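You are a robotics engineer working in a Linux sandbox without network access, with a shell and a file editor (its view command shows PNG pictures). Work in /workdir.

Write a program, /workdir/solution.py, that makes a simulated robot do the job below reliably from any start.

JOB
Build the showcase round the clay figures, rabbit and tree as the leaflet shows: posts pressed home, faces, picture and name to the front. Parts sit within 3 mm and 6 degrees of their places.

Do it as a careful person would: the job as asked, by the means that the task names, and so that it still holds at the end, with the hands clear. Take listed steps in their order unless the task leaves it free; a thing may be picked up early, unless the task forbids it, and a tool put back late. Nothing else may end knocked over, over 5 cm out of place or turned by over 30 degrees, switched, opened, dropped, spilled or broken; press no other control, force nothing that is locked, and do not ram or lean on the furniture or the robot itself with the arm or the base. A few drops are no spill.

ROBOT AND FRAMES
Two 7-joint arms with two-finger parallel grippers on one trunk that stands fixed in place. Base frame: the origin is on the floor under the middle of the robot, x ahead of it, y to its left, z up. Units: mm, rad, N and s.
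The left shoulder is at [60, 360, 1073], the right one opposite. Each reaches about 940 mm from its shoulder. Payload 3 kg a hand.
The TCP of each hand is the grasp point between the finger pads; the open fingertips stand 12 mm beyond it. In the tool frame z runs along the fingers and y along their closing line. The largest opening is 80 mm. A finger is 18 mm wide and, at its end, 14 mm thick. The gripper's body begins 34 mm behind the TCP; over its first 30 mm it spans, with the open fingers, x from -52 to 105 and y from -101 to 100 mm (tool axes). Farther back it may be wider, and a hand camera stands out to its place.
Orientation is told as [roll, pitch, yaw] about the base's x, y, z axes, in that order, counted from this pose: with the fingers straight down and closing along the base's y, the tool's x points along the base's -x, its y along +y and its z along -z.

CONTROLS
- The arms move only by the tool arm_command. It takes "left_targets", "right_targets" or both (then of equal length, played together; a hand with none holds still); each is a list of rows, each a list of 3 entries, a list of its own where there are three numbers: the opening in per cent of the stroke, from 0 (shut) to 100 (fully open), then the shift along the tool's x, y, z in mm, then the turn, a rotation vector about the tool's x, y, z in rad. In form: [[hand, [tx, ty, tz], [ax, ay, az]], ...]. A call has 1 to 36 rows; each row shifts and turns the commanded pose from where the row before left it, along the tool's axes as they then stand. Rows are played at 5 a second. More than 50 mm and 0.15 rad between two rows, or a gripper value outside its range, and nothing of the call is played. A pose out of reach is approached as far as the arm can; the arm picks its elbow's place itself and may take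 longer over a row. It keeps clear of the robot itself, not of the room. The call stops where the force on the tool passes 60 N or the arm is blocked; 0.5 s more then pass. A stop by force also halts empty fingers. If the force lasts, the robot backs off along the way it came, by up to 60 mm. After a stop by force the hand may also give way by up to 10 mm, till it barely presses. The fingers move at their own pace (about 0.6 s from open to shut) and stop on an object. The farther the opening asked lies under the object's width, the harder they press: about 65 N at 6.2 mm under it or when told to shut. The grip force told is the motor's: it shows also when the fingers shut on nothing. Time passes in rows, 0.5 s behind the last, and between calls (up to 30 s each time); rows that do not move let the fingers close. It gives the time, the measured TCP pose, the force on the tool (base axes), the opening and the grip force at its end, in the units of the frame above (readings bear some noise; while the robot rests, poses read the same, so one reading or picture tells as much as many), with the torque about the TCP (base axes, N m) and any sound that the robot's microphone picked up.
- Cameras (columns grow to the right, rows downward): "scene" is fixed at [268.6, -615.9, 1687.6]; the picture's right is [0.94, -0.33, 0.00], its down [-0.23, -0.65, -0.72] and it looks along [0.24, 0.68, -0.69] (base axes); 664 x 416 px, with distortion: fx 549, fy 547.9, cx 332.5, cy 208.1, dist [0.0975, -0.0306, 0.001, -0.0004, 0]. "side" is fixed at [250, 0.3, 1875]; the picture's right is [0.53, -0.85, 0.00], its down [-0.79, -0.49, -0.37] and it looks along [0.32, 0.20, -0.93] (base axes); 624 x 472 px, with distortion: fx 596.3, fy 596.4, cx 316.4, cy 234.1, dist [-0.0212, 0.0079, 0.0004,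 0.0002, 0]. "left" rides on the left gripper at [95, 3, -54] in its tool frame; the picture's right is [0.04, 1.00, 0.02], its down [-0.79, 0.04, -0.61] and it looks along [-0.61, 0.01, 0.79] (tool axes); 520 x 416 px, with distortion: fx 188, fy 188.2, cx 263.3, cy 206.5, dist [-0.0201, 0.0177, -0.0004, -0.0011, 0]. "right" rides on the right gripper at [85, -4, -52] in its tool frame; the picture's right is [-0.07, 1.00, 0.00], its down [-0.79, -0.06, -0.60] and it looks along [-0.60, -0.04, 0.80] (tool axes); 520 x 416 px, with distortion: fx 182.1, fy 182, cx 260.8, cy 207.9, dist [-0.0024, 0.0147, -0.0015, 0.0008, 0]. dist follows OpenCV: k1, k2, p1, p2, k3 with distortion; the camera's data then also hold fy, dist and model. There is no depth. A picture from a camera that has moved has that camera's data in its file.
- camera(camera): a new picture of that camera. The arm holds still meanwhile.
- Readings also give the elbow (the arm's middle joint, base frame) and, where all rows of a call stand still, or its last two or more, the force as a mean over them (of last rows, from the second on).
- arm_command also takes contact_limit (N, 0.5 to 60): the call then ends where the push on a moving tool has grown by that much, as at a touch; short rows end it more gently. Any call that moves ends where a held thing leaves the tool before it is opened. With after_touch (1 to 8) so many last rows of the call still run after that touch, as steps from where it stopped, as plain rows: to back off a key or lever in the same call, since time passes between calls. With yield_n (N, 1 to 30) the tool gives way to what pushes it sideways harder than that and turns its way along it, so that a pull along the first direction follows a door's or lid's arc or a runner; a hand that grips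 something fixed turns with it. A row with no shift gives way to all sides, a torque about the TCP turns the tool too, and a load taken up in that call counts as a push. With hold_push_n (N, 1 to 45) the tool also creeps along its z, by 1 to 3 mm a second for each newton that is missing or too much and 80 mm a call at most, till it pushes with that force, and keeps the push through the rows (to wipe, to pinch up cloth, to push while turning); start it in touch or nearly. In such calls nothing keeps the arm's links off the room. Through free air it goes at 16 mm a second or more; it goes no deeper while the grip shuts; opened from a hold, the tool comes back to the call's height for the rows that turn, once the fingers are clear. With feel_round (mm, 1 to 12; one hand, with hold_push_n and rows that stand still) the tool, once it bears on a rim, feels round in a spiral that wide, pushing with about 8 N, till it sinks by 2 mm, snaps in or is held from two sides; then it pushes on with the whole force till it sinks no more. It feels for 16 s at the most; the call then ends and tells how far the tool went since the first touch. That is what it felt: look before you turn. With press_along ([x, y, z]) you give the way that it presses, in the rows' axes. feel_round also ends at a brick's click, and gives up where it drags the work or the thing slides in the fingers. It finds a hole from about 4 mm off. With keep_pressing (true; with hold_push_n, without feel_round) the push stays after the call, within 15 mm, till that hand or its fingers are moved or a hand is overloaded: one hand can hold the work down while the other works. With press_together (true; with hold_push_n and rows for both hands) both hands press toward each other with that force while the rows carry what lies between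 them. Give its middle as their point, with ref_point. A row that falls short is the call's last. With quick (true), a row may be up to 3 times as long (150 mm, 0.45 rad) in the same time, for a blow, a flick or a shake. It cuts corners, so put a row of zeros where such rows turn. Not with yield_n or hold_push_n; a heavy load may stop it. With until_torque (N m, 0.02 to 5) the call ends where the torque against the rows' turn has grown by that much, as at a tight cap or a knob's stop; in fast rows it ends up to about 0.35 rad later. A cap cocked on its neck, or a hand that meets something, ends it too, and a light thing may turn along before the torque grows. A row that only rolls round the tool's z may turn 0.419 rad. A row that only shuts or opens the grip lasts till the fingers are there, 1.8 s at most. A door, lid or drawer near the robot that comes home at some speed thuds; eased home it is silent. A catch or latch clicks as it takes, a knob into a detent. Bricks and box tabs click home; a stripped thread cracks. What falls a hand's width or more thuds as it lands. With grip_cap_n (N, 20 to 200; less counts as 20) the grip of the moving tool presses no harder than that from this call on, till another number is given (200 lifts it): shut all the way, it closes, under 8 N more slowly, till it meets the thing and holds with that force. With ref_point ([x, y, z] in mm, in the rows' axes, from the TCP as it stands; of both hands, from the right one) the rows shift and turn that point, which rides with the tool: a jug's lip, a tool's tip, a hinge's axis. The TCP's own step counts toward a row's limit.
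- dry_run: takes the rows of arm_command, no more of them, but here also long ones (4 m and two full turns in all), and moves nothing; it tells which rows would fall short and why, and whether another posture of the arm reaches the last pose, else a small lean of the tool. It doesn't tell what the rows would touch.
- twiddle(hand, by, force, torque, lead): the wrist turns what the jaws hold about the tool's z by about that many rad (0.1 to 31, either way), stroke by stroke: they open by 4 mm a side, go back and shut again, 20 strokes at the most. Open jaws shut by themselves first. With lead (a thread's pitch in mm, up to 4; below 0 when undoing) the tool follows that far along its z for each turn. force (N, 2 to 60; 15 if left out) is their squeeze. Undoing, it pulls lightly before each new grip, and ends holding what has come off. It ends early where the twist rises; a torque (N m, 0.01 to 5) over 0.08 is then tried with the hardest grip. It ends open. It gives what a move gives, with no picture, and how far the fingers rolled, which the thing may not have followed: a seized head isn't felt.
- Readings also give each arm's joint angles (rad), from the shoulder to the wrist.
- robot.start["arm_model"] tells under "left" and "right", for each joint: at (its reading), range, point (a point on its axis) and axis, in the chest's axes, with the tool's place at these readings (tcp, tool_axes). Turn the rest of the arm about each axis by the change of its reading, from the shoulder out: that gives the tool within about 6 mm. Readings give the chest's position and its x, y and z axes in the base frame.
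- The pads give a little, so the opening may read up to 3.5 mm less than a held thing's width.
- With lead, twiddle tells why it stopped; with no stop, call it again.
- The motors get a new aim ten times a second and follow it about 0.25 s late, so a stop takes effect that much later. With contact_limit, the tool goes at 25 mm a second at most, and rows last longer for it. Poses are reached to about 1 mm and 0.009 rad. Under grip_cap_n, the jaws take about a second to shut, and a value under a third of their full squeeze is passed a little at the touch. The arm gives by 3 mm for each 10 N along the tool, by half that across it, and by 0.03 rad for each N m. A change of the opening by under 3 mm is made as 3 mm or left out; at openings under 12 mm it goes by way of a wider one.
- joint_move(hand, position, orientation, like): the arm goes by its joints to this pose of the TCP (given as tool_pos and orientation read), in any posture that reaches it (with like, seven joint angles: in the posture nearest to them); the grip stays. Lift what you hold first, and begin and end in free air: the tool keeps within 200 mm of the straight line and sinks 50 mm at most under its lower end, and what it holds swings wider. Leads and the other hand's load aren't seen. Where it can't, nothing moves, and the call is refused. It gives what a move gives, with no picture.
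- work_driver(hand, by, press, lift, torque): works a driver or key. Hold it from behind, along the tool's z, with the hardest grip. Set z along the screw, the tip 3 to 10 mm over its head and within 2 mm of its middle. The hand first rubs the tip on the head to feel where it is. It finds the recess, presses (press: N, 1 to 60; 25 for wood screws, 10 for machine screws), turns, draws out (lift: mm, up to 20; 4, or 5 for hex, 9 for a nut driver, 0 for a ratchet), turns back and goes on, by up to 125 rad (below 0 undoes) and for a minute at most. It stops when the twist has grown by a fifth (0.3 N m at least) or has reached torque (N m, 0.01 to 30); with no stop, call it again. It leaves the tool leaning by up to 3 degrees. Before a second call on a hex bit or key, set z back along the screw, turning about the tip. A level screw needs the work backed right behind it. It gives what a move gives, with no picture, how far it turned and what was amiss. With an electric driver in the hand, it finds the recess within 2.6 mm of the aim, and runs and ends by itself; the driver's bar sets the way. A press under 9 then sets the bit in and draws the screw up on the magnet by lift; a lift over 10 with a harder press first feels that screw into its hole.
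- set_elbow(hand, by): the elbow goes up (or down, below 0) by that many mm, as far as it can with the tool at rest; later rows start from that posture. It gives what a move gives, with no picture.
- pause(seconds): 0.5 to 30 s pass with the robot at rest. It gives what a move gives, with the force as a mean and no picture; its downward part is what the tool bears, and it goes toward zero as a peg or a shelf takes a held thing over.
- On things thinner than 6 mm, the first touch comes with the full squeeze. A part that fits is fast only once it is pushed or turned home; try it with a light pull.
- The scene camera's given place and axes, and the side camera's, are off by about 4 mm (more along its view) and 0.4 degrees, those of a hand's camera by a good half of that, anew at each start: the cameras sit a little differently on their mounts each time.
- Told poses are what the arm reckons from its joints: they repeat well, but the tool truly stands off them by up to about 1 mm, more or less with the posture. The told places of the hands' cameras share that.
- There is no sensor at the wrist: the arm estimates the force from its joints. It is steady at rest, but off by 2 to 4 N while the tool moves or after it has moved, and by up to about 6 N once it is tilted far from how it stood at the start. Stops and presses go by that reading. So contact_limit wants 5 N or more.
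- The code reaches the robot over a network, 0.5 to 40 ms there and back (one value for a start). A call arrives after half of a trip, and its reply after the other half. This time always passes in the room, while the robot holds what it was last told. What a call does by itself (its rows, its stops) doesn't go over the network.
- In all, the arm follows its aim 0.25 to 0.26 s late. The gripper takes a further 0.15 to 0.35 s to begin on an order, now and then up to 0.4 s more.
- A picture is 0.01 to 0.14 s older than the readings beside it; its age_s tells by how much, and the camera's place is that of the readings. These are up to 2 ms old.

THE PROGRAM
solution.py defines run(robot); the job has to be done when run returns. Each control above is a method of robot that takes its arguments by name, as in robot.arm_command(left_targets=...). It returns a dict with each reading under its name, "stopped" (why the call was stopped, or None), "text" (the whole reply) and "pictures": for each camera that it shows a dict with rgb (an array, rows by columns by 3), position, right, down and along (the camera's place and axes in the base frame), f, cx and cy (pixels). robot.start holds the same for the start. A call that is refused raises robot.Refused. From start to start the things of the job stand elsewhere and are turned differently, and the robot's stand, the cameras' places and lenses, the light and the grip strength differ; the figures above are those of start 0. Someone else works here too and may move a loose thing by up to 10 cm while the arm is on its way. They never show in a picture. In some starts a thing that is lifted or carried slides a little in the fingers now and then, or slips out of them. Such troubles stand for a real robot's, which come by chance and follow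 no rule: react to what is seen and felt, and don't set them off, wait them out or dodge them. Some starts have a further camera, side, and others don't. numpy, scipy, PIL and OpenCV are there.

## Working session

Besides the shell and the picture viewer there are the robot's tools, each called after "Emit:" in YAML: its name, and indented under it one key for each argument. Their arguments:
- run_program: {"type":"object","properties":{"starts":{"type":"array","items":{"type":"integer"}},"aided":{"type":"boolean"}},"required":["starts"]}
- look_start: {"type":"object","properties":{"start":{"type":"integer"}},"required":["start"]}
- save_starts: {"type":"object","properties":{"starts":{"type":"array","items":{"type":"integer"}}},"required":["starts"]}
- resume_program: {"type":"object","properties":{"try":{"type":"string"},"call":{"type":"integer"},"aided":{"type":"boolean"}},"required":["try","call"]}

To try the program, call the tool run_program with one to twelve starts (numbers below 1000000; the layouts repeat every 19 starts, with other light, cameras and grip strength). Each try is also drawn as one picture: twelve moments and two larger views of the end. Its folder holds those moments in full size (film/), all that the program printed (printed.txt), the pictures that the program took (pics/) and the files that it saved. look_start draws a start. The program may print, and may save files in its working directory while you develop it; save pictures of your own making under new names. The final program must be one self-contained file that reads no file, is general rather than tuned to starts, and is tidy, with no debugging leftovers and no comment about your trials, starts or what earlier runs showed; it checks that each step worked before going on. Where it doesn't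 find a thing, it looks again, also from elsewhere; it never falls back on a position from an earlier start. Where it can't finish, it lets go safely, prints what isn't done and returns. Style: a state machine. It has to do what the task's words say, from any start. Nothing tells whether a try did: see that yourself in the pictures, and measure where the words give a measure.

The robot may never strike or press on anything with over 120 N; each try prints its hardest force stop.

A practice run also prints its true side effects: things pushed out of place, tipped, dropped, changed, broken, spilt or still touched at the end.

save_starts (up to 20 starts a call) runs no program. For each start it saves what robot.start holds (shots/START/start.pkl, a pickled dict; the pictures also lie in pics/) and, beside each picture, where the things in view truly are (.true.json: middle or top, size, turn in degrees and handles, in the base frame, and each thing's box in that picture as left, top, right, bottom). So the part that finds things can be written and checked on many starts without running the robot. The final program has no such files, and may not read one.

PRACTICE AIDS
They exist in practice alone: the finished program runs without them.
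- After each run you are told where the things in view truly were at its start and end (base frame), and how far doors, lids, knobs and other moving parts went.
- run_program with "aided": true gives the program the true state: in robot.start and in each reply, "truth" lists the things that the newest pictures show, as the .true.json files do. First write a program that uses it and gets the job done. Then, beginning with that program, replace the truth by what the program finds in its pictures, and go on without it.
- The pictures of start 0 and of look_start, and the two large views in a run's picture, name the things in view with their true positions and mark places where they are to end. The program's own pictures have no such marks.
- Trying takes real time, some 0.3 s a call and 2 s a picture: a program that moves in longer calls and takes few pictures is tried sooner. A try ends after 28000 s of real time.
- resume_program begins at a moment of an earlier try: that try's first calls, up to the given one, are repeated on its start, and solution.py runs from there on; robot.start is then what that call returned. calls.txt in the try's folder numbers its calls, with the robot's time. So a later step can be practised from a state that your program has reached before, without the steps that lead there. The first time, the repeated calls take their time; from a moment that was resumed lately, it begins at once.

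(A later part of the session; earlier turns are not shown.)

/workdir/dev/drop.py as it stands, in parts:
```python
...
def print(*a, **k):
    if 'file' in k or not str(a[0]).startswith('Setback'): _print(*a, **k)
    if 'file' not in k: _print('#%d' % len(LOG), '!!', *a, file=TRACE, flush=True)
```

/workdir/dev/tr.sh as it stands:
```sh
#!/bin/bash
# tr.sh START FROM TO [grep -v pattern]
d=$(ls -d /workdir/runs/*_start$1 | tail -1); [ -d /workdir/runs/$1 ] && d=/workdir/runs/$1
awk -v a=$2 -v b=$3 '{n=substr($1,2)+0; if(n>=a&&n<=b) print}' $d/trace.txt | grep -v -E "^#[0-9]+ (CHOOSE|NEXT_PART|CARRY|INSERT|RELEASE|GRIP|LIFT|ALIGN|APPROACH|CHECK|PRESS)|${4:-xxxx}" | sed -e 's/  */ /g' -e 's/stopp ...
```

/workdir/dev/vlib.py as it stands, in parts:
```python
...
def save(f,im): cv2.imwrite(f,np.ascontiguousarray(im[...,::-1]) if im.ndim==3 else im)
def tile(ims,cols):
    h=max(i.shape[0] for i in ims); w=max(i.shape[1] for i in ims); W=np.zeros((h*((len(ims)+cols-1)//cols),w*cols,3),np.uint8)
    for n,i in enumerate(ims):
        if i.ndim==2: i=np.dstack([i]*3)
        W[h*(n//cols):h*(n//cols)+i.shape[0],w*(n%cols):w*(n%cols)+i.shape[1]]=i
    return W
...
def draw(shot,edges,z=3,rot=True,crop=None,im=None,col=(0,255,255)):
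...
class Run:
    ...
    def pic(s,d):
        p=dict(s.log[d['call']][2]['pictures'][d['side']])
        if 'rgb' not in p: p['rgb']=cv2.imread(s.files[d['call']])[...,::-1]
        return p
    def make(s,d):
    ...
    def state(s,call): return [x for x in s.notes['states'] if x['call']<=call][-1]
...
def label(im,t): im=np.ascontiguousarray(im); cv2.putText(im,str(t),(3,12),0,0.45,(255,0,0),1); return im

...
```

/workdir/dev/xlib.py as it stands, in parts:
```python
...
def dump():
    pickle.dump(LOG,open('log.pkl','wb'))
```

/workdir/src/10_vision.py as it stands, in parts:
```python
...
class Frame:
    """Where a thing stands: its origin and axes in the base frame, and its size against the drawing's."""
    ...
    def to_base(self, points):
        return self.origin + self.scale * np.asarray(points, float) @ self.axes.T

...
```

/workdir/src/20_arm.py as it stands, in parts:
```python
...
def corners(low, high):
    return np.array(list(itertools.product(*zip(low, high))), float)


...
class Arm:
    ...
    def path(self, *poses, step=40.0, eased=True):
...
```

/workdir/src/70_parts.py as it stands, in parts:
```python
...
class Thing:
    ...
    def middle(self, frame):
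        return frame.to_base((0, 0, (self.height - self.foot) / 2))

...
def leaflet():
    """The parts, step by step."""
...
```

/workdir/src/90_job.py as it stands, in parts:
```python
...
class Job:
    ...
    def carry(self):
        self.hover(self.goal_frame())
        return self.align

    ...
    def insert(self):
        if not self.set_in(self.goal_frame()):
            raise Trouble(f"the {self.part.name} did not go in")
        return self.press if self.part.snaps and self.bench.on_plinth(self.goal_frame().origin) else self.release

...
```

```bash
cd /workdir && dev/tr.sh 388 470 795 "play 7.0" | cut -c1-140 | head -120
```

```text
#470 plan right (0, 0, np.float64(22.14722018829699)) yaw 180 pitch 0.00 goal (215.0 -45.0 10.0) y0.0 t0.0 room [16.41 18.34] slack [ 50. 15
#472 measure name plate 1 s0.61 (205.9 73.6 5.9) y-179.8 t0.3 d2.7 front 0.04 | true (205.7 75.9 3.3) y-180 t0
#476 opening 56.8 of 57.3 force 29
#479 held name plate s0.62 shift [1.52 0.01 0.26] turn [-0.07 1.32 0.04] (205.9 74.0 45.8) y-178.8 t1.3 | true (205.6 75.9 45.1) y-180 t0
#479 opening 56.8 of 57.3 force 29
#481 opening 56.8 of 57.3 force 29
#482 held name plate s0.59 shift [-0.88 -0. -0.19] turn [ 0.04 -1.2 -0.02] (215.6 -46.7 37.4) y0.3 t1.1 | true (215.6 -46.3 36.8) y-1 t1
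#494 measure plinth 3 s0.70 (-1.4 3.3 0.4) y-0.3 t0.0 d0.9 | true (-1.1 3.7 0.1) y-1 t0
#494 measure name plate 3 s0.70 (215.6 -45.4 10.4) y-0.2 t0.4 d0.8 front 0.31 | true (215.8 -45.2 10.6) y-2 t0
#495 plan right (0, 0, np.float64(25.196996649978527)) yaw 0 pitch 0.75 goal (-1.8 -58.7 15.0) y-0.3 t0.0 room [16.49 4.35] slack [239. 130.
#497 measure name plate 1 s0.71 (215.5 -46.0 10.2) y0.9 t0.5 d0.5 front 0.37 | true (215.8 -45.2 10.6) y-2 t0
#501 opening 56.8 of 57.3 force 29
#504 held name plate s0.69 shift [-0.44 0.03 0.71] turn [ 0.06 0.25 -0.04] (215.4 -45.3 52.6) y-0.2 t0.3 | true (215.6 -46.3 52.5) y-2 t0
#504 opening 56.8 of 57.3 force 29
#505 opening 56.8 of 57.3 force 29
#506 held name plate s0.68 shift [ 0.49 0.02 -0.86] turn [ 0.02 -0.28 -0.01] (-1.4 -73.0 49.3) y-0.5 t0.3 | true (-1.1 -72.5 49.3) y-2 t0
#506 measure plinth 1 s0.47 (-2.1 2.8 0.2) y-0.3 t0.0 d0.8 | true (-1.1 3.7 0.1) y-1 t0
#524 measure plinth 3 s0.29 (-2.2 3.2 0.1) y-0.1 t0.0 d0.3 | true (-1.1 3.7 0.1) y-1 t0
#524 measure name plate 3 s0.47 (-3.7 -56.8 15.8) y0.2 t0.2 d2.6 front -0.05 | true (-1.1 -58.7 14.8) y-1 t0
#525 plan right (0, 0, np.float64(25.196996649978527)) yaw 0 pitch -0.75 goal (215.0 -45.0 10.0) y-14.3 t0.0 room [ 1.73 18.34] slack [129. 
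#527 measure name plate 1 s0.20 (-5.8 -61.6 15.8) y179.4 t0.2 d4.9 front 0.00 | true (-1.1 -58.7 14.8) y-1 t0
#527 !! Setback: the name plate seems to have been moved
#527 RECOVER 
#530 REVIEW 
#535 measure plinth 2 s0.37 (-2.2 3.4 -0.1) y-0.3 t0.0 d0.6 | true (-1.1 3.7 0.1) y-1 t0
#535 SCAN 
#539 measure name plate 2 s0.71 (-6.1 -58.0 16.5) y-178.0 t0.4 d2.7 front 0.00 | true (-1.1 -58.7 14.8) y-1 t0
#539 INSPECT name plate t=1054
#545 measure name plate 3 s0.49 (-3.7 -57.0 15.8) y180.0 t0.5 d2.6 front 0.07 | true (-1.1 -58.7 14.8) y-1 t0
#546 plan right (0, 0, np.float64(25.196996649978527)) yaw 0 pitch -0.75 goal (215.0 -45.0 10.0) y-14.3 t0.0 room [ 2.69 18.34] slack [129. 
#548 measure name plate 1 s0.18 (-9.4 -62.7 15.9) y179.6 t0.5 d7.7 front 0.00 | true (-1.1 -58.7 14.8) y-1 t0
#552 opening 56.8 of 57.3 force 29
#557 held name plate s0.58 shift [-0.65 -0. -0.86] turn [-0.07 -1.68 0.04] (-4.0 -72.4 57.2) y180.0 t1.7 | true (-3.2 -72.2 56.6) y-1 t0
#557 opening 56.8 of 57.3 force 29
#559 opening 56.8 of 57.3 force 29
#560 held name plate s0.56 shift [-0.04 -0. -0.55] turn [-0.07 2.04 0.04] (214.9 -45.8 37.3) y-14.6 t2.1 | true (214.7 -45.1 35.7) y164 t2
#572 measure plinth 3 s0.69 (-2.2 3.1 0.6) y-0.6 t0.0 d0.7 | true (-2.2 3.9 0.1) y-1 t0
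#572 measure name plate 3 s0.69 (215.1 -45.0 10.5) y-13.9 t0.6 d1.6 front -0.27 | true (214.7 -45.1 10.6) y165 t0
#573 plan right (0, 0, np.float64(25.196996649978527)) yaw 180 pitch -0.75 goal (-2.8 -58.9 15.0) y-0.6 t0.0 room [19.35 4.35] slack [ 29. 1
#575 measure name plate 1 s0.64 (215.3 -44.8 11.7) y165.6 t0.8 d1.1 front 0.00 | true (214.7 -45.1 10.6) y165 t0
#579 opening 56.8 of 57.3 force 29
#582 held name plate s0.56 shift [-0.13 -0. -0.06] turn [-0.05 -0.42 0.03] (215.8 -44.1 51.9) y166.1 t0.4 | true (215.9 -44.2 51.4) y165 t0
#582 opening 56.8 of 57.3 force 29
#584 opening 56.8 of 57.3 force 29
#585 held name plate s0.60 shift [ 0.13 -0. 0.48] turn [-0.07 -1.1 0.04] (-3.1 -72.1 48.8) y-0.8 t1.3 | true (-3.0 -71.2 48.2) y-2 t0
#585 measure plinth 1 s0.05 (-1.6 3.7 -0.1) y-0.2 t0.0 d0.9 | true (-2.2 3.9 0.1) y-1 t0
#585 !! Setback: the plinth seems to have been moved
#585 RECOVER 
#594 REVIEW 
#598 measure plinth 2 s0.45 (-2.8 3.4 -0.4) y-0.4 t0.0 d0.8 | true (-2.2 3.9 0.1) y-1 t0
#598 SCAN 
#602 measure name plate 2 s0.65 (213.7 -43.3 12.2) y165.1 t0.6 d2.6 front 0.00 | true (214.9 -44.0 10.6) y165 t0
#602 INSPECT name plate t=1176
#608 measure name plate 3 s0.69 (215.1 -44.7 10.7) y166.2 t1.0 d2.3 front 0.27 | true (214.9 -44.0 10.6) y165 t0
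#609 plan right (0, 0, np.float64(25.196996649978527)) yaw 180 pitch -0.75 goal (-3.2 -58.6 15.0) y-0.4 t0.0 room [19.65 4.35] slack [ 28. 1
#611 measure name plate 1 s0.64 (215.3 -44.6 11.7) y165.5 t1.1 d1.0 front 0.00 | true (214.9 -44.0 10.6) y165 t0
#615 opening 56.8 of 57.3 force 28
#618 held name plate s0.56 shift [-0.13 -0.01 0.06] turn [-0.04 -0.56 0.03] (215.4 -43.8 52.4) y166.2 t0.6 | true (214.9 -44.0 52.5) y165 t0
#618 opening 56.8 of 57.3 force 29
#620 opening 56.8 of 57.3 force 28
#621 held name plate s0.60 shift [ 0.14 -0. 0.46] turn [-0.05 -0.98 0.03] (-3.4 -71.5 48.9) y-0.4 t1.1 | true (-3.0 -71.2 48.2) y-2 t0
#621 measure plinth 1 s0.04 (-2.5 3.6 -0.3) y-0.2 t0.0 d0.5 | true (-2.2 3.9 0.1) y-1 t0
#642 measure plinth 3 s0.28 (-2.3 3.8 0.1) y-0.8 t0.0 d0.6 | true (-2.2 3.9 0.1) y-1 t0
#642 measure name plate 3 s0.49 (-4.0 -56.6 16.0) y-0.4 t0.1 d2.3 front -0.06 | true (-2.2 -58.6 14.8) y-1 t0
#643 plan right (0, 0, np.float64(25.196996649978527)) yaw 0 pitch -0.75 goal (215.0 -45.0 10.0) y-14.3 t0.0 room [ 2.29 18.34] slack [128. 
#645 measure name plate 1 s0.21 (-5.7 -61.1 16.5) y179.2 t0.1 d4.7 front 0.00 | true (-2.2 -58.6 14.8) y-1 t0
#649 opening 56.8 of 57.3 force 28
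#654 held name plate s0.58 shift [-0.67 -0. -0.81] turn [-0.09 -2.04 0.06] (-4.9 -71.7 58.1) y179.7 t2.0 | true (-5.1 -70.8 56.6) y-1 t0
#654 opening 56.8 of 57.3 force 29
#656 opening 56.8 of 57.3 force 29
#657 held name plate s0.57 shift [-0.03 -0. -0.52] turn [-0.05 2.13 0.03] (214.6 -45.4 37.6) y-14.5 t2.0 | true (214.7 -45.1 35.7) y165 t2
#669 measure plinth 3 s0.69 (-2.7 3.6 0.2) y-1.0 t0.0 d0.3 | true (-3.2 4.0 0.1) y-1 t0
#669 measure name plate 3 s0.69 (214.8 -45.0 10.3) y-14.0 t0.5 d2.2 front -0.27 | true (214.7 -45.1 10.6) y165 t0
#670 plan right (0, 0, np.float64(25.196996649978527)) yaw 180 pitch -0.75 goal (-3.8 -58.4 15.0) y-1.0 t0.0 room [18.88 4.35] slack [ 29. 1
#672 measure name plate 1 s0.64 (214.8 -44.9 11.4) y165.8 t0.6 d1.1 front 0.00 | true (214.7 -45.1 10.6) y165 t0
#676 opening 56.8 of 57.3 force 29
#679 held name plate s0.57 shift [-0.15 -0.01 -0.02] turn [-0.06 -0.59 0.04] (215.2 -44.5 51.9) y165.9 t0.6 | true (215.8 -45.2 52.5) y165 t
#679 opening 56.8 of 57.3 force 29
#681 opening 56.8 of 57.3 force 29
#682 held name plate s0.59 shift [ 0.09 -0. 0.43] turn [-0.09 -0.98 0.06] (-4.0 -71.5 48.9) y-1.4 t1.0 | true (-4.1 -71.0 49.3) y-2 t1
#682 measure plinth 1 s0.11 (-2.8 3.5 -0.2) y-1.1 t0.0 d0.3 | true (-3.2 4.0 0.1) y-1 t0
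#698 measure plinth 3 s0.28 (-3.5 3.8 0.1) y-0.9 t0.0 d0.8 | true (-3.2 4.0 0.1) y-1 t0
#698 measure name plate 3 s0.49 (-6.0 -56.6 16.6) y-0.3 t0.1 d3.1 front -0.04 | true (-4.2 -58.3 14.8) y-2 t0
#699 plan right (0, 0, np.float64(25.196996649978527)) yaw 0 pitch -0.75 goal (215.0 -45.0 10.0) y-14.3 t0.0 room [ 2.05 18.34] slack [127. 
#701 measure name plate 1 s0.24 (-2.8 -60.5 16.7) y178.7 t0.1 d4.8 front 0.00 | true (-4.2 -58.3 14.8) y-2 t0
#705 opening 56.8 of 57.3 force 29
#710 held name plate s0.58 shift [-0.46 -0. -0.5 ] turn [-0.05 -1.58 0.03] (-6.5 -71.8 58.0) y179.7 t1.6 | true (-6.3 -71.7 56.6) y-2 t0
#710 opening 56.8 of 57.3 force 29
#712 opening 56.8 of 57.3 force 29
#713 held name plate s0.56 shift [-0.17 -0. -0.51] turn [-0.06 1.18 0.03] (215.2 -45.9 38.0) y-14.3 t1.3 | true (215.8 -45.2 35.7) y164 t2
#726 measure plinth 3 s0.70 (-3.9 3.9 0.4) y-1.4 t0.0 d1.2 | true (-3.2 4.0 0.1) y-2 t0
#726 measure name plate 3 s0.69 (214.6 -44.3 10.3) y-14.1 t0.5 d2.1 front -0.27 | true (214.9 -44.0 10.6) y164 t0
#727 plan right (0, 0, np.float64(25.196996649978527)) yaw 180 pitch -0.75 goal (-5.4 -58.1 15.0) y-1.4 t0.0 room [18.85 4.35] slack [ 28. 1
#729 measure name plate 1 s0.64 (215.0 -44.4 12.0) y165.1 t0.7 d1.7 front 0.00 | true (214.9 -44.0 10.6) y164 t0
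#733 opening 56.8 of 57.3 force 29
#736 held name plate s0.55 shift [-0.21 -0. -0.21] turn [-0.04 -0.74 0.02] (215.0 -43.9 52.3) y166.0 t0.7 | true (214.9 -44.0 52.5) y164 t0
#736 opening 56.8 of 57.3 force 28
#738 opening 56.8 of 57.3 force 29
#739 held name plate s0.59 shift [0.26 0. 0.4 ] turn [-0.05 0.29 0.03] (-5.8 -69.7 49.5) y-1.7 t0.4 | true (-4.9 -69.8 49.3) y-3 t1
#739 measure plinth 1 s0.09 (-4.3 3.3 -0.1) y-1.0 t0.0 d0.7 | true (-3.2 4.0 0.1) y-2 t0
#781 !! Setback: the name plate did not go in
#781 RECOVER 
#790 REVIEW 
#794 measure plinth 2 s0.45 (-4.3 4.0 -0.2) y-1.4 t0.0 d0.4 | true (-4.2 4.2 0.1) y-2 t0
#794 SCAN 
#794 FINISH 
#795 !! Not done: name plate
#795 !! cpu 79 calls 795 shots 199
```

```bash
cd /workdir && cat dev/vlib.py && cat src/10_vision.py | sed -n 95,257p
```

```text
import numpy as np, cv2, pickle, json, glob, sys
sys.path.insert(0,'/workdir')
from scipy.spatial.transform import Rotation as Rot
def proj(c,P):
    P=np.asarray(P,float); R=np.array([c['right'],c['down'],c['along']]); q=(P-c['position'])@R.T
    x=q[...,0]/q[...,2]; y=q[...,1]/q[...,2]; k1,k2,p1,p2,k3=c['dist']; r=x*x+y*y; g=1+k1*r+k2*r*r+k3*r**3
    return np.stack([c['f']*(x*g+2*p1*x*y+p2*(r+2*x*x))+c['cx'],c['fy']*(y*g+p1*(r+2*y*y)+2*p2*x*y)+c['cy']],-1)
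def rect(c,O,U,V,nu,nv):
    u,v=np.meshgrid(np.arange(nu),np.arange(nv)); P=np.array(O)+u[...,None]*np.array(U)+v[...,None]*np.array(V)
    m=proj(c,P).astype(np.float32); return cv2.remap(c['rgb'],m[...,0],m[...,1],cv2.INTER_CUBIC)
def save(f,im): cv2.imwrite(f,np.ascontiguousarray(im[...,::-1]) if im.ndim==3 else im)
def tile(ims,cols):
    h=max(i.shape[0] for i in ims); w=max(i.shape[1] for i in ims); W=np.zeros((h*((len(ims)+cols-1)//cols),w*cols,3),np.uint8)
    for n,i in enumerate(ims):
        if i.ndim==2: i=np.dstack([i]*3)
        W[h*(n//cols):h*(n//cols)+i.shape[0],w*(n%cols):w*(n%cols)+i.shape[1]]=i
    return W
def truth(s):
    T={}
    for f in glob.glob(f'/workdir/shots/{s}/pics/*.true.json'):
        for t in json.load(open(f))['things']: T[(t['name'],tuple(t['centre']))]=t
    return [T[k] for k in sorted(T)]
def frame(s):
    """board frame from truth: centre(x,y,z board top), yaw, scale"""
    T=truth(s); g=lambda n:[t for t in T if n in t['name']]
    P=g('plinth')
    if P: P=P[0]; return np.array([*P['centre'][:2],P['foot_top_z'][0]]),np.radians(P['yaw']),P['size'][0]/180
    b=g('backdrop')[0]; a=np.radians(b['yaw']); k=g('lid')[0]['size'][0]/170
    m=np.mean([t['centre'][:2] for t in g('post')],0); ex=np.array([np.cos(a),np.sin(a)]); ey=np.array([-ex[1],ex[0]])
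    return np.array([*(m-k*(204.5*ex+135*ey)),g('tree')[0]['foot_top_z'][0]]),a,k
def shots(run,tag=None,hand=None):
    L=pickle.load(open(f'/workdir/runs/{run}/log.pkl','rb')); out=[]
    for k,h,t,_,r in L:
        if 'left_tool_pos' in r: last=r
        if k=='cam' and (tag is None or t==tag) and (hand is None or h==hand):
            c=dict(r['pictures'][h]); c['hand']=h; c['reply']=r; c['tag']=t; c['last']=last; out.append(c)
    return out
def axes(a): 
    ex=np.array([np.cos(a),np.sin(a),0]); return ex,np.array([-ex[1],ex[0],0]),np.array([0,0,1.])
def grid(im,x0,y0,s,step=10):
    im=im.copy(); H,W=im.shape[:2]
    for x in range(int(np.ceil(x0/step))*step,int(x0+W/s),step):
        u=int(round((x-x0)*s)); im[::6,u]=(0,255,255); cv2.putText(im,str(x),(u-8,10),0,0.35,(0,255,255),1)
    for y in range(int(y0//step)*step,int(y0-H/s),-step):
        v=int(round((y0-y)*s)); im[v,::6]=(0,255,255); cv2.putText(im,str(y),(0,v+3),0,0.35,(0,255,255),1)
    return im
for _f in sorted(glob.glob('/workdir/src/*.py')): exec(compile(open(_f).read(),_f,'exec'))
def draw(shot,edges,z=3,rot=True,crop=None,im=None,col=(0,255,255)):
    if im is None: im=cv2.resize(np.clip(shot.rgb,0,255).astype(np.uint8),None,fx=z,fy=z,interpolation=cv2.INTER_CUBIC)
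    px=shot.project(edges[:,:3])
    for u,v in px:
        cv2.circle(im,(int(round(((u+.5)*z-.5)*8)),int(round(((v+.5)*z-.5)*8))),6,col,-1,cv2.LINE_AA,3)
    if crop is not None:
        ok=(px[:,0]>0)&(px[:,0]<520)&(px[:,1]>0)&(px[:,1]<416)
        if ok.any():
            a=np.maximum(px[ok].min(0)-crop,0).astype(int)*z; b=(px[ok].max(0)+crop).astype(int)*z; im=im[a[1]:b[1],a[0]:b[0]]
    return np.ascontiguousarray(im[::-1,::-1]) if rot else im
np.set_printoptions(precision=2,suppress=True,linewidth=200)

R0=np.diag([-1.,1.,-1.])
def rpy(r,p,y): return Rot.from_euler('xyz',[r,p,y]).as_matrix()@R0
def mount(run,h):
    T=[];M=[]
    for p in shots(run,'fingers',h)[1:]:
        r=p['last']; sh=Shot(p); R=rpy(*r[h+'_orientation']); T.append(sh.told_axes@(sh.told_place-r[h+'_tool_pos'])); M.append(sh.told_axes@R)
    u,_,vt=np.linalg.svd(np.mean(M,0)); M0=u@vt
    mount.sd=(np.std(T,0),np.std([Rot.from_matrix(M0.T@m).as_rotvec() for m in M],0)*1000)
    return M0.T@np.mean(T,0),M0
def toolof(sh,m):
    R=sh.told_axes.T@m[1]; return sh.told_place-R@m[0],R
def srect(sh,O,U,V,nu,nv):
    u,v=np.meshgrid(np.arange(nu),np.arange(nv)); P=np.array(O)+u[...,None]*np.array(U)+v[...,None]*np.array(V)
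    return np.clip(sh.sample(sh.project(P)),0,255).astype(np.uint8)
def cshots(s,tag,h):
    X=pickle.load(open('/workdir/dev/cal3.pkl','rb'))[s,h]; run=f'004_start{s}'; m=mount(run,h); S=[]
    for p in shots(run,tag,h):
        sh=Shot(p,X[5:11]); sh.tool=toolof(sh,m); S.append(sh)
    A=turn_z(X[3])*X[4]; O=X[:3]-A[:,2]*22
    return S,O,A
def placed(edges, origin, axes, scale=1.0):
    return np.c_[origin + scale * edges[:, :3] @ axes.T, edges[:, 3:6] @ axes.T, edges[:, 6:9] @ axes.T]



def lastrun(s): return sorted(glob.glob(f'/workdir/runs/*_start{s}'))[-1].split('/')[-1]
class Run:
    def __init__(s,run):
        if isinstance(run,int): run=lastrun(run)
        D=pickle.load(open(f'/workdir/runs/{run}/log.pkl','rb')); s.name=run; s.log=D['log']; s.start=D['start']; s.notes=D['notes']; s.info=D['shots']; s.cache={}; s.tones={}
        files=sorted([f for f in glob.glob(f'/workdir/runs/{run}/pics/*.png') if '/000_' not in f],key=lambda f:int(f.split('/')[-1].split('_')[0]))
        cams=[i for i,(n,k,r) in enumerate(s.log) if n=='camera']; s.files=dict(zip(cams,files))
    def pic(s,d):
        p=dict(s.log[d['call']][2]['pictures'][d['side']])
        if 'rgb' not in p: p['rgb']=cv2.imread(s.files[d['call']])[...,::-1]
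        return p
    def make(s,d):
        if d['call'] in s.cache: return s.cache[d['call']]
        if len(s.cache)>24: s.cache.clear()
        r=s.log[d['call']][2]; sh=s.cache[d['call']]=Shot(s.pic(d),d['fix']); sh.truth=r.get('truth')
        sh.free=np.unpackbits(d['free'])[:sh.free.size].reshape(sh.free.shape); sh.tool=Frame(*d['tool'])
        for k in ('opening','side','tag','call','pose','fix'): setattr(sh,k,d[k])
        sh.board=d['board'] and Frame(*d['board'])
        if sh.side not in s.tones: s.tones[sh.side]=np.mean([s.pic(x)['rgb'].mean((0,1)) for x in [x for x in s.info if x['side']==sh.side][:2]],0).astype(np.float32)
        sh.tone=s.tones[sh.side]; return sh
    def get(s,tag='',side=None,a=0,b=1e9): return [s.make(d) for d in s.info if tag in d['tag'] and side in (None,d['side']) and a<=d['call']<b]
    def at(s,call): return s.make([d for d in s.info if d['call']<=call][-1])
    def before(s,call,n): return [s.make(d) for d in [d for d in s.info if d['call']<call][-n:]]
    def state(s,call): return [x for x in s.notes['states'] if x['call']<=call][-1]
def u8(a): return np.clip(a,0,255).astype(np.uint8)
def up(sh): return np.ascontiguousarray(u8(sh.rgb)[::-1,::-1])
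def label(im,t): im=np.ascontiguousarray(im); cv2.putText(im,str(t),(3,12),0,0.45,(255,0,0),1); return im

KEY={'pink figure':'pink clay','purple figure':'purple clay','rabbit':'clay rabbit','tree':'clay tree'}
def tframe(T,name,k):
    t=[t for t in T if KEY.get(name,name) in t['name']][0]; return Frame([*t['centre'][:2],t['foot_top_z'][0]],turn_z(np.radians(t['yaw'])),k)
import time
        return other

    def filtered(self, mix):
        """This shot in one tone, mixed from the logarithms of its colours."""
        if mix is None:
            return self
        if mix not in self.maps:
            tone = np.log(cv2.GaussianBlur(self.rgb, (0, 0), 0.6) + 20) @ np.array(mix, np.float32)
            other = self.maps[mix] = copy.copy(self)
            other.rgb, other.maps = 100 * np.exp(np.clip(tone - np.median(tone), -2, 1))[..., None], {}
        return self.maps[mix]

    def light(self, blur):
        if blur not in self.maps:
            self.maps[blur] = np.log(cv2.GaussianBlur(self.rgb, (0, 0), blur) + 20).reshape(self.rgb.shape)
        return self.maps[blur]

    def project(self, points):
        q = (np.asarray(points, float) - self.place) @ self.axes.T
        depth = np.maximum(q[..., 2], 1.0)
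        x, y = np.clip(q[..., 0] / depth, -3, 3), np.clip(q[..., 1] / depth, -3, 3)
        k1, k2, p1, p2, k3 = self.dist
        r = np.minimum(x * x + y * y, 4.0)
        gain = 1 + r * (k1 + r * (k2 + r * k3))
        u = x * gain + 2 * p1 * x * y + p2 * (r + 2 * x * x)
        v = y * gain + p1 * (r + 2 * y * y) + 2 * p2 * x * y
        return np.stack([u, v], -1) * self.focal + self.centre

    def rays(self, pixels):
        matrix = np.array([[self.focal[0], 0, self.centre[0]], [0, self.focal[1], self.centre[1]], [0, 0, 1]])
        flat = cv2.undistortPoints(np.asarray(pixels, float).reshape(-1, 1, 2), matrix, self.dist)[:, 0]
        return unit(np.c_[flat, np.ones(len(flat))] @ self.axes)

    def holds(self, pixels):
        """Which pixels lie in the picture."""
        return np.all((pixels >= 2) & (pixels < np.array(self.free.shape[::-1]) - 3), -1)

    def shows(self, pixels):
        """Which pixels lie in the picture and are not covered by the hand."""
        inside = self.holds(pixels)
        at = np.rint(pixels * inside[..., None]).astype(int)
        return inside & (self.free[at[..., 1], at[..., 0]] > 0)

    def sample(self, pixels, image=None):
        image = self.rgb if image is None else image
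        flat = np.asarray(pixels, np.float32).reshape(-1, 2)
        padded = np.zeros((-(-len(flat) // 1024) * 1024, 2), np.float32)
        padded[:len(flat)] = flat
        out = cv2.remap(image, padded.reshape(-1, 1024, 2), None, cv2.INTER_CUBIC, borderMode=cv2.BORDER_REPLICATE)
        return out.reshape((-1,) + image.shape[2:])[:len(flat)].reshape(pixels.shape[:-1] + image.shape[2:])


# An edge model is an array with a row for each point: its place, the edge's direction there,
# and a direction toward the darker side (zero where that is not known).


def line(a, b, count, dark=(0, 0, 0), trim=0.08):
    a, b = np.asarray(a, float), np.asarray(b, float)
    t = np.linspace(trim, 1 - trim, count)[:, None]
    return np.c_[a + t * (b - a), np.tile(np.r_[unit(b - a), dark], (count, 1))]


def oblong(x, y, z, width, depth, counts, dark_inside=0, trim=0.08):
    w, d = width / 2, depth / 2
    rows = []
    for s in (-1, 1):
        rows.append(line((x - w, y + s * d, z), (x + w, y + s * d, z), counts[0], (0, -s * dark_inside, 0), trim))
        rows.append(line((x + s * w, y - d, z), (x + s * w, y + d, z), counts[1], (-s * dark_inside, 0, 0), trim))
    return np.vstack(rows)


def ring(x, y, z, radius, count, dark_inside=0):
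    a = (np.arange(count) + 0.5) * 2 * math.pi / count
    out = np.c_[np.cos(a), np.sin(a), np.zeros(count)]
    return np.c_[(x, y, z) + radius * out, -out[:, 1], out[:, 0], out[:, 2], -dark_inside * out]


def box_outline(size, eye, step):
    """The outline, dark inside, of a box that stands on the origin."""
    half, middle, rows = np.array(size) / 2, np.array([0, 0, size[2] / 2]), []
    for axis, s, t in itertools.product(range(3), (-1, 1), (-1, 1)):
        along, first, second = np.roll(np.eye(3), -axis, 0) * [[1], [s], [t]]
        centre = middle + (first + second) * half
        if ((eye - centre) @ first > 0) != ((eye - centre) @ second > 0):
            count = math.ceil(size[axis] / step)
            rows.append(line(centre - along * half, centre + along * half, count, -first - second, 0.5 / count))
    return np.vstack(rows)


def in_picture(shot, edges):
    """The edges' pixels, their directions along and across, and the sign of their dark side."""
    at = shot.project(edges[:, :3])
    along = unit(shot.project(edges[:, :3] + 0.5 * edges[:, 3:6]) - at)
    across = np.c_[-along[:, 1], along[:, 0]]
    dark = shot.project(edges[:, :3] + 0.5 * edges[:, 6:9]) - at
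    return at, along, across, np.sign(np.round(np.sum(dark * across, 1), 3))


def edge_votes(shot, edges, shifts, width):
    """How clearly the edges show at each shift, summed over them, and how many of them are in view."""
    _, _, across, sign = in_picture(shot, edges)
    pixels, light = shot.project(edges[:, :3] + shifts[:, None]), shot.light(0.55 * width)
    step = shot.sample(pixels - width * across, light) - shot.sample(pixels + width * across, light)
    step = np.where(sign == 0, np.sqrt(np.mean(step ** 2, 2)), sign * step.mean(2))
    seen = shot.shows(pixels)
    return np.sum(step / (np.abs(step) + 0.12) * seen, 1), seen.sum(1)


def find_edges(shot, edges, reach):
    """Looks across each model edge for the picture's edge: normals, places and whether one was found."""
    at, along, across, sign = in_picture(shot, edges)
    steps = np.arange(-reach - 1.5, reach + 1.6, 0.5)
    spots = at[:, None, None] + steps[:, None, None] * across[:, None, None]
    profile = shot.sample(spots + np.array([-1.2, 0, 1.2])[:, None] * along[:, None, None]).mean(2)
    slope = (profile[:, 4:] + profile[:, 3:-1] - profile[:, 1:-3] - profile[:, :-4]) / 3
    steps = steps[2:-2]
    strength = np.where(sign[:, None] == 0, np.sqrt((slope ** 2).mean(2)), -sign[:, None] * slope.mean(2))
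    mid = strength[:, 1:-1]
    peaks = np.where((mid >= strength[:, :-2]) & (mid > strength[:, 2:]), mid, 0)
    best = np.argmax(peaks * np.exp(-0.5 * (steps[1:-1] / reach) ** 2), 1)
    rows = np.arange(len(at))
    a, b, c = (strength[rows, best + i] for i in range(3))
    shift = steps[best + 1] + 0.25 * np.clip((c - a) / np.maximum(2 * b - a - c, 1e-6), -1, 1)
    found = (peaks[rows, best] > 2.0) & shot.holds(at)
    return across, at + shift[:, None] * across, found


Fit = namedtuple("Fit", "x share rms spread")


def fit_edges(shots, model, start, spread, reaches=(5, 3, 2), visible=None, prior=None):
    """Fits the numbers of model(x, shot) to the edges in the shots; spread says how far each may stray."""
    x, spread = np.array(start, float), np.array(spread, float)
    prior = x.copy() if prior is None else np.array(prior, float)
    for reach in reaches:
        targets, wanted = [], 0
        for shot in shots:
            edges = model(x, shot)
            across, place, found = find_edges(shot, edges, reach)
            pixels = shot.project(edges[:, :3])
            seen = shot.shows(pixels) if visible is None else shot.holds(pixels) & visible(x, shot, edges)
            wanted += seen.sum()
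            targets.append((across, place, found & seen))

        def misses(values):
            parts = []
            for shot, (across, place, use) in zip(shots, targets):
                points = model(values, shot)[use, :3]
                parts.append(np.sum((shot.project(points) - place[use]) * across[use], 1))
            return np.concatenate(parts)

        miss = misses(x)
        jacobian = np.array([misses(x + step) - miss for step in np.diag(spread * 1e-3)]).T * 1e3
        change = np.zeros(len(x))
        for width in (reach, reach / 2, reach / 4, reach / 5):
            weight = 1 / (1 + ((miss + jacobian @ change) / width) ** 2) ** 2
            normal = jacobian.T @ (jacobian * weight[:, None]) + np.eye(len(x))
            change = -np.linalg.solve(normal, jacobian.T @ (weight * miss) + (x - prior) / spread)
        x = x + change * spread
    miss = misses(x)
    good = np.abs(miss) < 0.8
    rms = float(np.sqrt(np.mean(miss[good] ** 2))) if good.any() else 9.0
    return Fit(x, good.sum() / max(wanted, 12), rms, np.sqrt(np.diag(np.linalg.inv(normal))) * spread)
```

View /workdir/runs/022_start391/film.png

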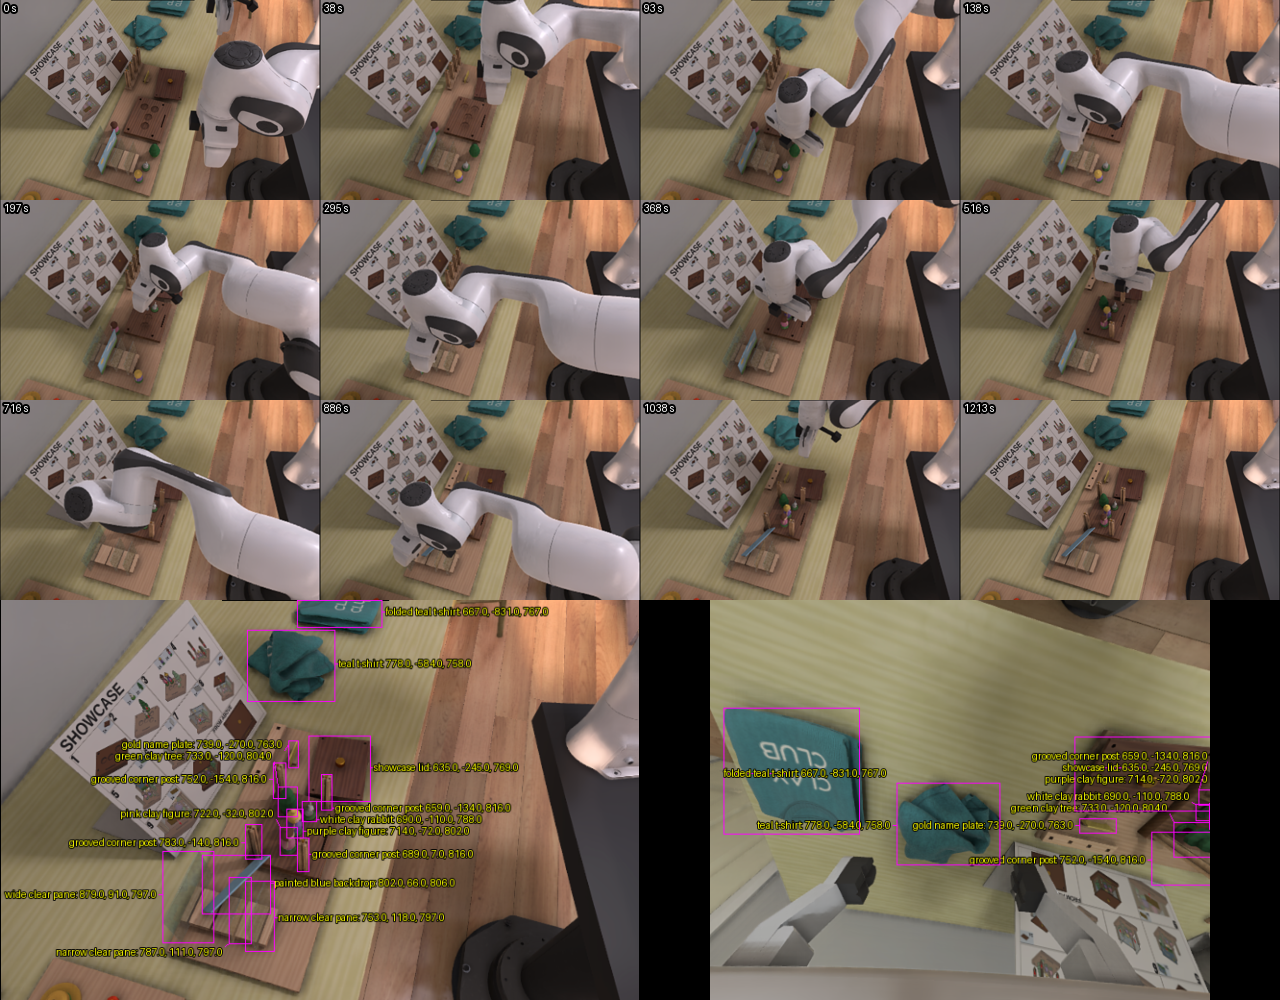

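```bash
cd /workdir
cat > dev/t40.py <<'E'
import sys; sys.path.insert(0,'/workdir/dev')
from vlib import *
ims=[]
for s in (391,382):
    R=Run(s); parts=sum(leaflet(),[])
    for d in R.info:
        if 'align' in d['tag']:
            st=R.state(d['call']); p=parts[st['part']]
            if not isinstance(p,Pane): continue
            sh=R.make(d); F=sh.tool.carry(Frame(*st['held'])); L=p.bulk[0][0]
            C=F.to_base(corners((-L,-1.5,0),(L,1.5,98)))
            im=draw(sh,np.c_[C,np.zeros((8,6))],z=2)
            ims.append(label(im[:,400:640],f'{s} {p.name}'))
save('v/a.png',tile(ims,5))
E
python dev/t40.py
```

```text
(no output)
```

View /workdir/v/a.png

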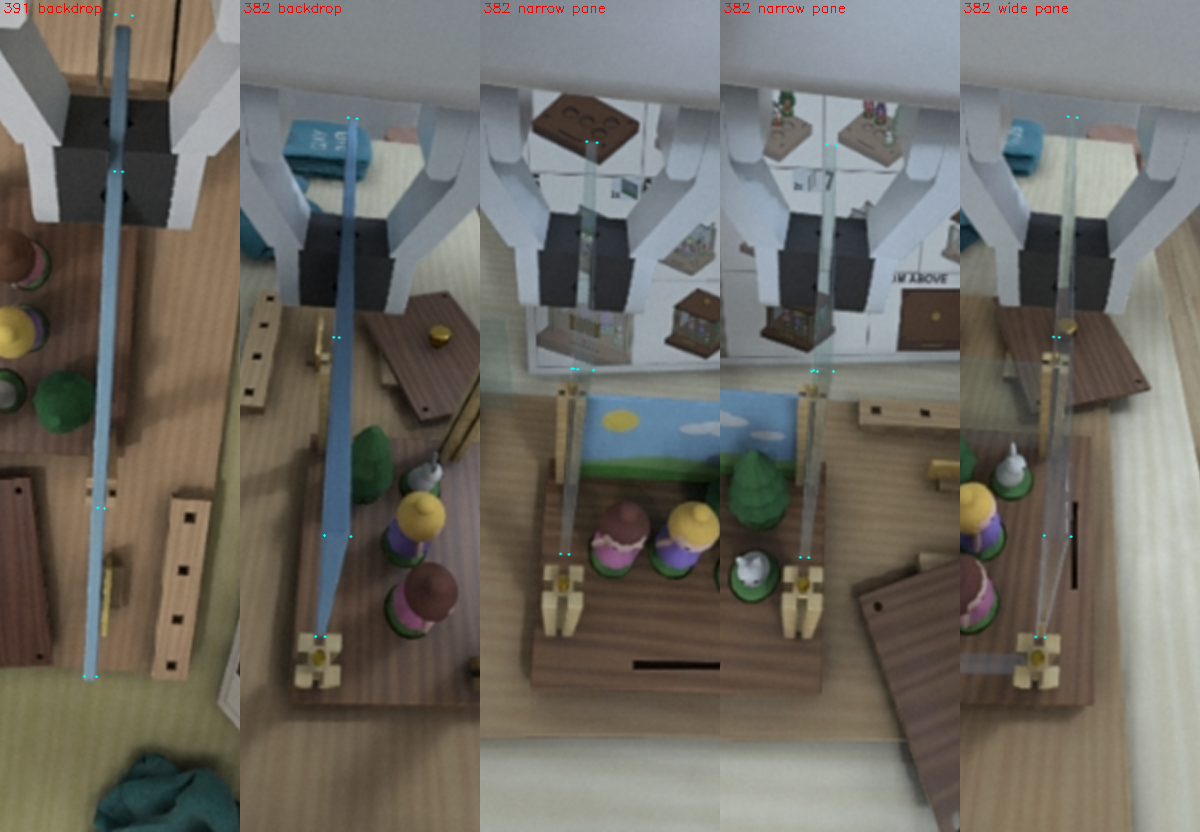

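```bash
cd /workdir && sed -n 1,94p src/10_vision.py && cat > dev/t41.py <<'E'
import sys; sys.path.insert(0,'/workdir/dev')
from vlib import *
import os
out=[]
KEYS={'narrow pane':'narrow clear','wide pane':'wide clear','backdrop':'backdrop'}
for run in sorted(os.listdir('/workdir/runs')):
    if run[:3]<'018': continue
    try: R=Run(run)
    except Exception as e: continue
    if 'states' not in R.notes: continue
    parts=sum(leaflet(),[])
    for d in R.info:
        if 'look_at_load' in d['tag']:
            st=R.state(d['call']); p=parts[st['part']]
            if not isinstance(p,Pane): continue
            sh=R.make(d); F=sh.tool.carry(Frame(*st['held']))
            T=[t for t in sh.truth or [] if KEYS[p.name] in t['name']]
            err=None
            if T:
                t=min(T,key=lambda t:np.linalg.norm(t['centre']-p.middle(F))); err=(np.array(t['centre'])-p.middle(F))@F.axes
            out.append(dict(run=run,call=d['call'],name=p.name,part=st['part'],state=st['state'],held=st['held'],err=err,grasp=st['grasp'],pic=R.pic(d),fix=d['fix'],tool=d['tool']))
pickle.dump(out,open('/workdir/dev/held_panes.pkl','wb'))
print(len(out))
for n in KEYS:
    E=np.array([o['err'] for o in out if o['name']==n and o['err'] is not None]); print(n,len(E),E.mean(0),E.std(0))
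for o in out:
    if o['err'] is not None and (abs(o['err'][0])>1.2 or abs(o['err'][2])>2): print(o['run'],o['call'],o['name'],o['state'],o['err'],o['grasp'][0][0],round(o['grasp'][2],2))
E
python dev/t41.py
```

```text
# ---------------------------------------------------------------- pictures


def turn(vector):
    """Rotation matrix of a rotation vector."""
    return cv2.Rodrigues(np.asarray(vector, float))[0]


def turn_z(angle):
    c, s = math.cos(angle), math.sin(angle)
    return np.array([[c, -s, 0.0], [s, c, 0.0], [0.0, 0.0, 1.0]])


def wrap(angle, period=2 * math.pi):
    return (angle + period / 2) % period - period / 2


def unit(vectors):
    return vectors / np.maximum(np.linalg.norm(vectors, axis=-1, keepdims=True), 1e-9)


class Frame:
    """Where a thing stands: its origin and axes in the base frame, and its size against the drawing's."""

    def __init__(self, origin, axes, scale=1.0):
        self.origin, self.axes, self.scale = np.array(origin, float), np.array(axes, float), scale

    @property
    def yaw(self):
        return math.atan2(self.axes[1, 0], self.axes[0, 0])

    def to_base(self, points):
        return self.origin + self.scale * np.asarray(points, float) @ self.axes.T

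    def to_local(self, points):
        return (np.asarray(points, float) - self.origin) @ self.axes / self.scale

    def child(self, place, yaw=0.0, lean=(0.0, 0.0)):
        return Frame(self.to_base(place), self.axes @ turn([lean[0], lean[1], 0]) @ turn_z(yaw), self.scale)

    def carry(self, inner):
        """The frame that is given in this one's axes, in the base frame."""
        return Frame(self.to_base(inner.origin), self.axes @ inner.axes, self.scale * inner.scale)

    def inverse(self):
        return Frame(self.to_local(np.zeros(3)), self.axes.T, 1 / self.scale)

    def sees(self, other):
        """The other frame in this one's axes."""
        return self.inverse().carry(other)

    def edges(self, rows):
        return np.c_[self.to_base(rows[:, :3]), rows[:, 3:6] @ self.axes.T, rows[:, 6:9] @ self.axes.T]

    def shifted(self, way):
        return Frame(self.origin + way, self.axes, self.scale)

    def nudged(self, about, change):
        """This frame, shifted along and turned about the axes of another."""
        swing = turn(about.axes @ change[3:])
        return Frame(about.origin + swing @ (self.origin - about.origin) + about.axes @ change[:3],
                     swing @ self.axes, self.scale)


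LEVEL = Frame(np.zeros(3), np.eye(3))

# Mixes of the colours: the picture as it is, and those in which glass, brass and paper show dark.
PLAIN, GLASS, BRASS, PAPER = None, (3, -3, 0), (0, -3, 3), (3, 0, -3)


class Shot:
    """A picture with its camera. fix corrects the told place and axes, in the camera's axes."""

    def __init__(self, picture, fix=None):
        self.rgb = np.asarray(picture["rgb"], np.float32)
        u, _, vt = np.linalg.svd([picture["right"], picture["down"], picture["along"]])
        self.told_axes = u @ vt
        self.told_place = np.array(picture["position"], float)
        self.focal = np.array([picture["f"], picture.get("fy", picture["f"])], float)
        self.centre = np.array([picture["cx"], picture["cy"]], float)
        self.dist = np.array(picture.get("dist", np.zeros(5)), float)
        self.free = np.ones(self.rgb.shape[:2], np.uint8)
        self.tool, self.opening, self.tone, self.maps = None, None, None, {}
        self.correct(np.zeros(6) if fix is None else fix)

    def correct(self, fix):
        self.place = self.told_place + self.told_axes.T @ fix[:3]
        self.axes = turn(fix[3:6]) @ self.told_axes

    def without(self, body):
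        """This shot with what the body covers left out."""
        other = copy.copy(self)
        other.free, other.maps = self.free.copy(), {}
        cv2.fillConvexPoly(other.free, cv2.convexHull(np.rint(self.project(body)).astype(np.int32)), 0)
119
narrow pane 59 [ 1.39 -2.71 -4.02] [25.6  25.05 23.02]
wide pane 28 [ -5.6    4.48 -11.43] [36.04 41.03 34.2 ]
backdrop 32 [ 15.19   5.58 -10.04] [46.71 18.12 29.93]
019_start340 318 backdrop lift [ -0.88   0.48 -10.27] 0.0 0.0
019_start340 320 backdrop align [ -1.61   0.28 -10.69] 0.0 0.0
020_start354 408 wide pane lift [ 1.58  0.13 -1.84] 0.0 0.3
020_start354 410 wide pane align [ 1.41 -0.38 -1.58] 0.0 0.3
021_start361 710 backdrop lift [193.57  16.63 -20.23] 0.0 0.0
021_start361 712 backdrop align [  50.8    75.45 -126.66] 0.0 0.0
021_start361 739 narrow pane lift [ 118.87 -126.72  -19.92] 0.0 0.0
021_start361 741 narrow pane align [ -76.12   51.76 -126.51] 0.0 0.0
021_start361 767 wide pane lift [ 32.34 205.36 -27.13] 0 0.0
021_start361 769 wide pane align [  -1.67  -51.23 -134.99] 0 0.0
021_start372 719 backdrop lift [186.69  14.25 -21.46] 0.0 0.3
021_start372 721 backdrop align [  47.64   73.   -121.45] 0.0 0.3
021_start372 775 narrow pane lift [ 117.62 -127.86   29.23] 0.0 0.0
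021_start372 777 narrow pane align [ -70.7    48.58 -122.22] 0.0 0.0
021_start372 804 wide pane lift [-190.24   23.91  -27.79] 0 0.0
021_start372 806 wide pane align [   0.71  -48.23 -129.1 ] 0 0.0
022_start391 360 backdrop lift [1.3  0.24 0.39] -50.0 -0.75
022_start391 362 backdrop align [ 1.6  -0.37 -0.07] -50.0 -0.75
```

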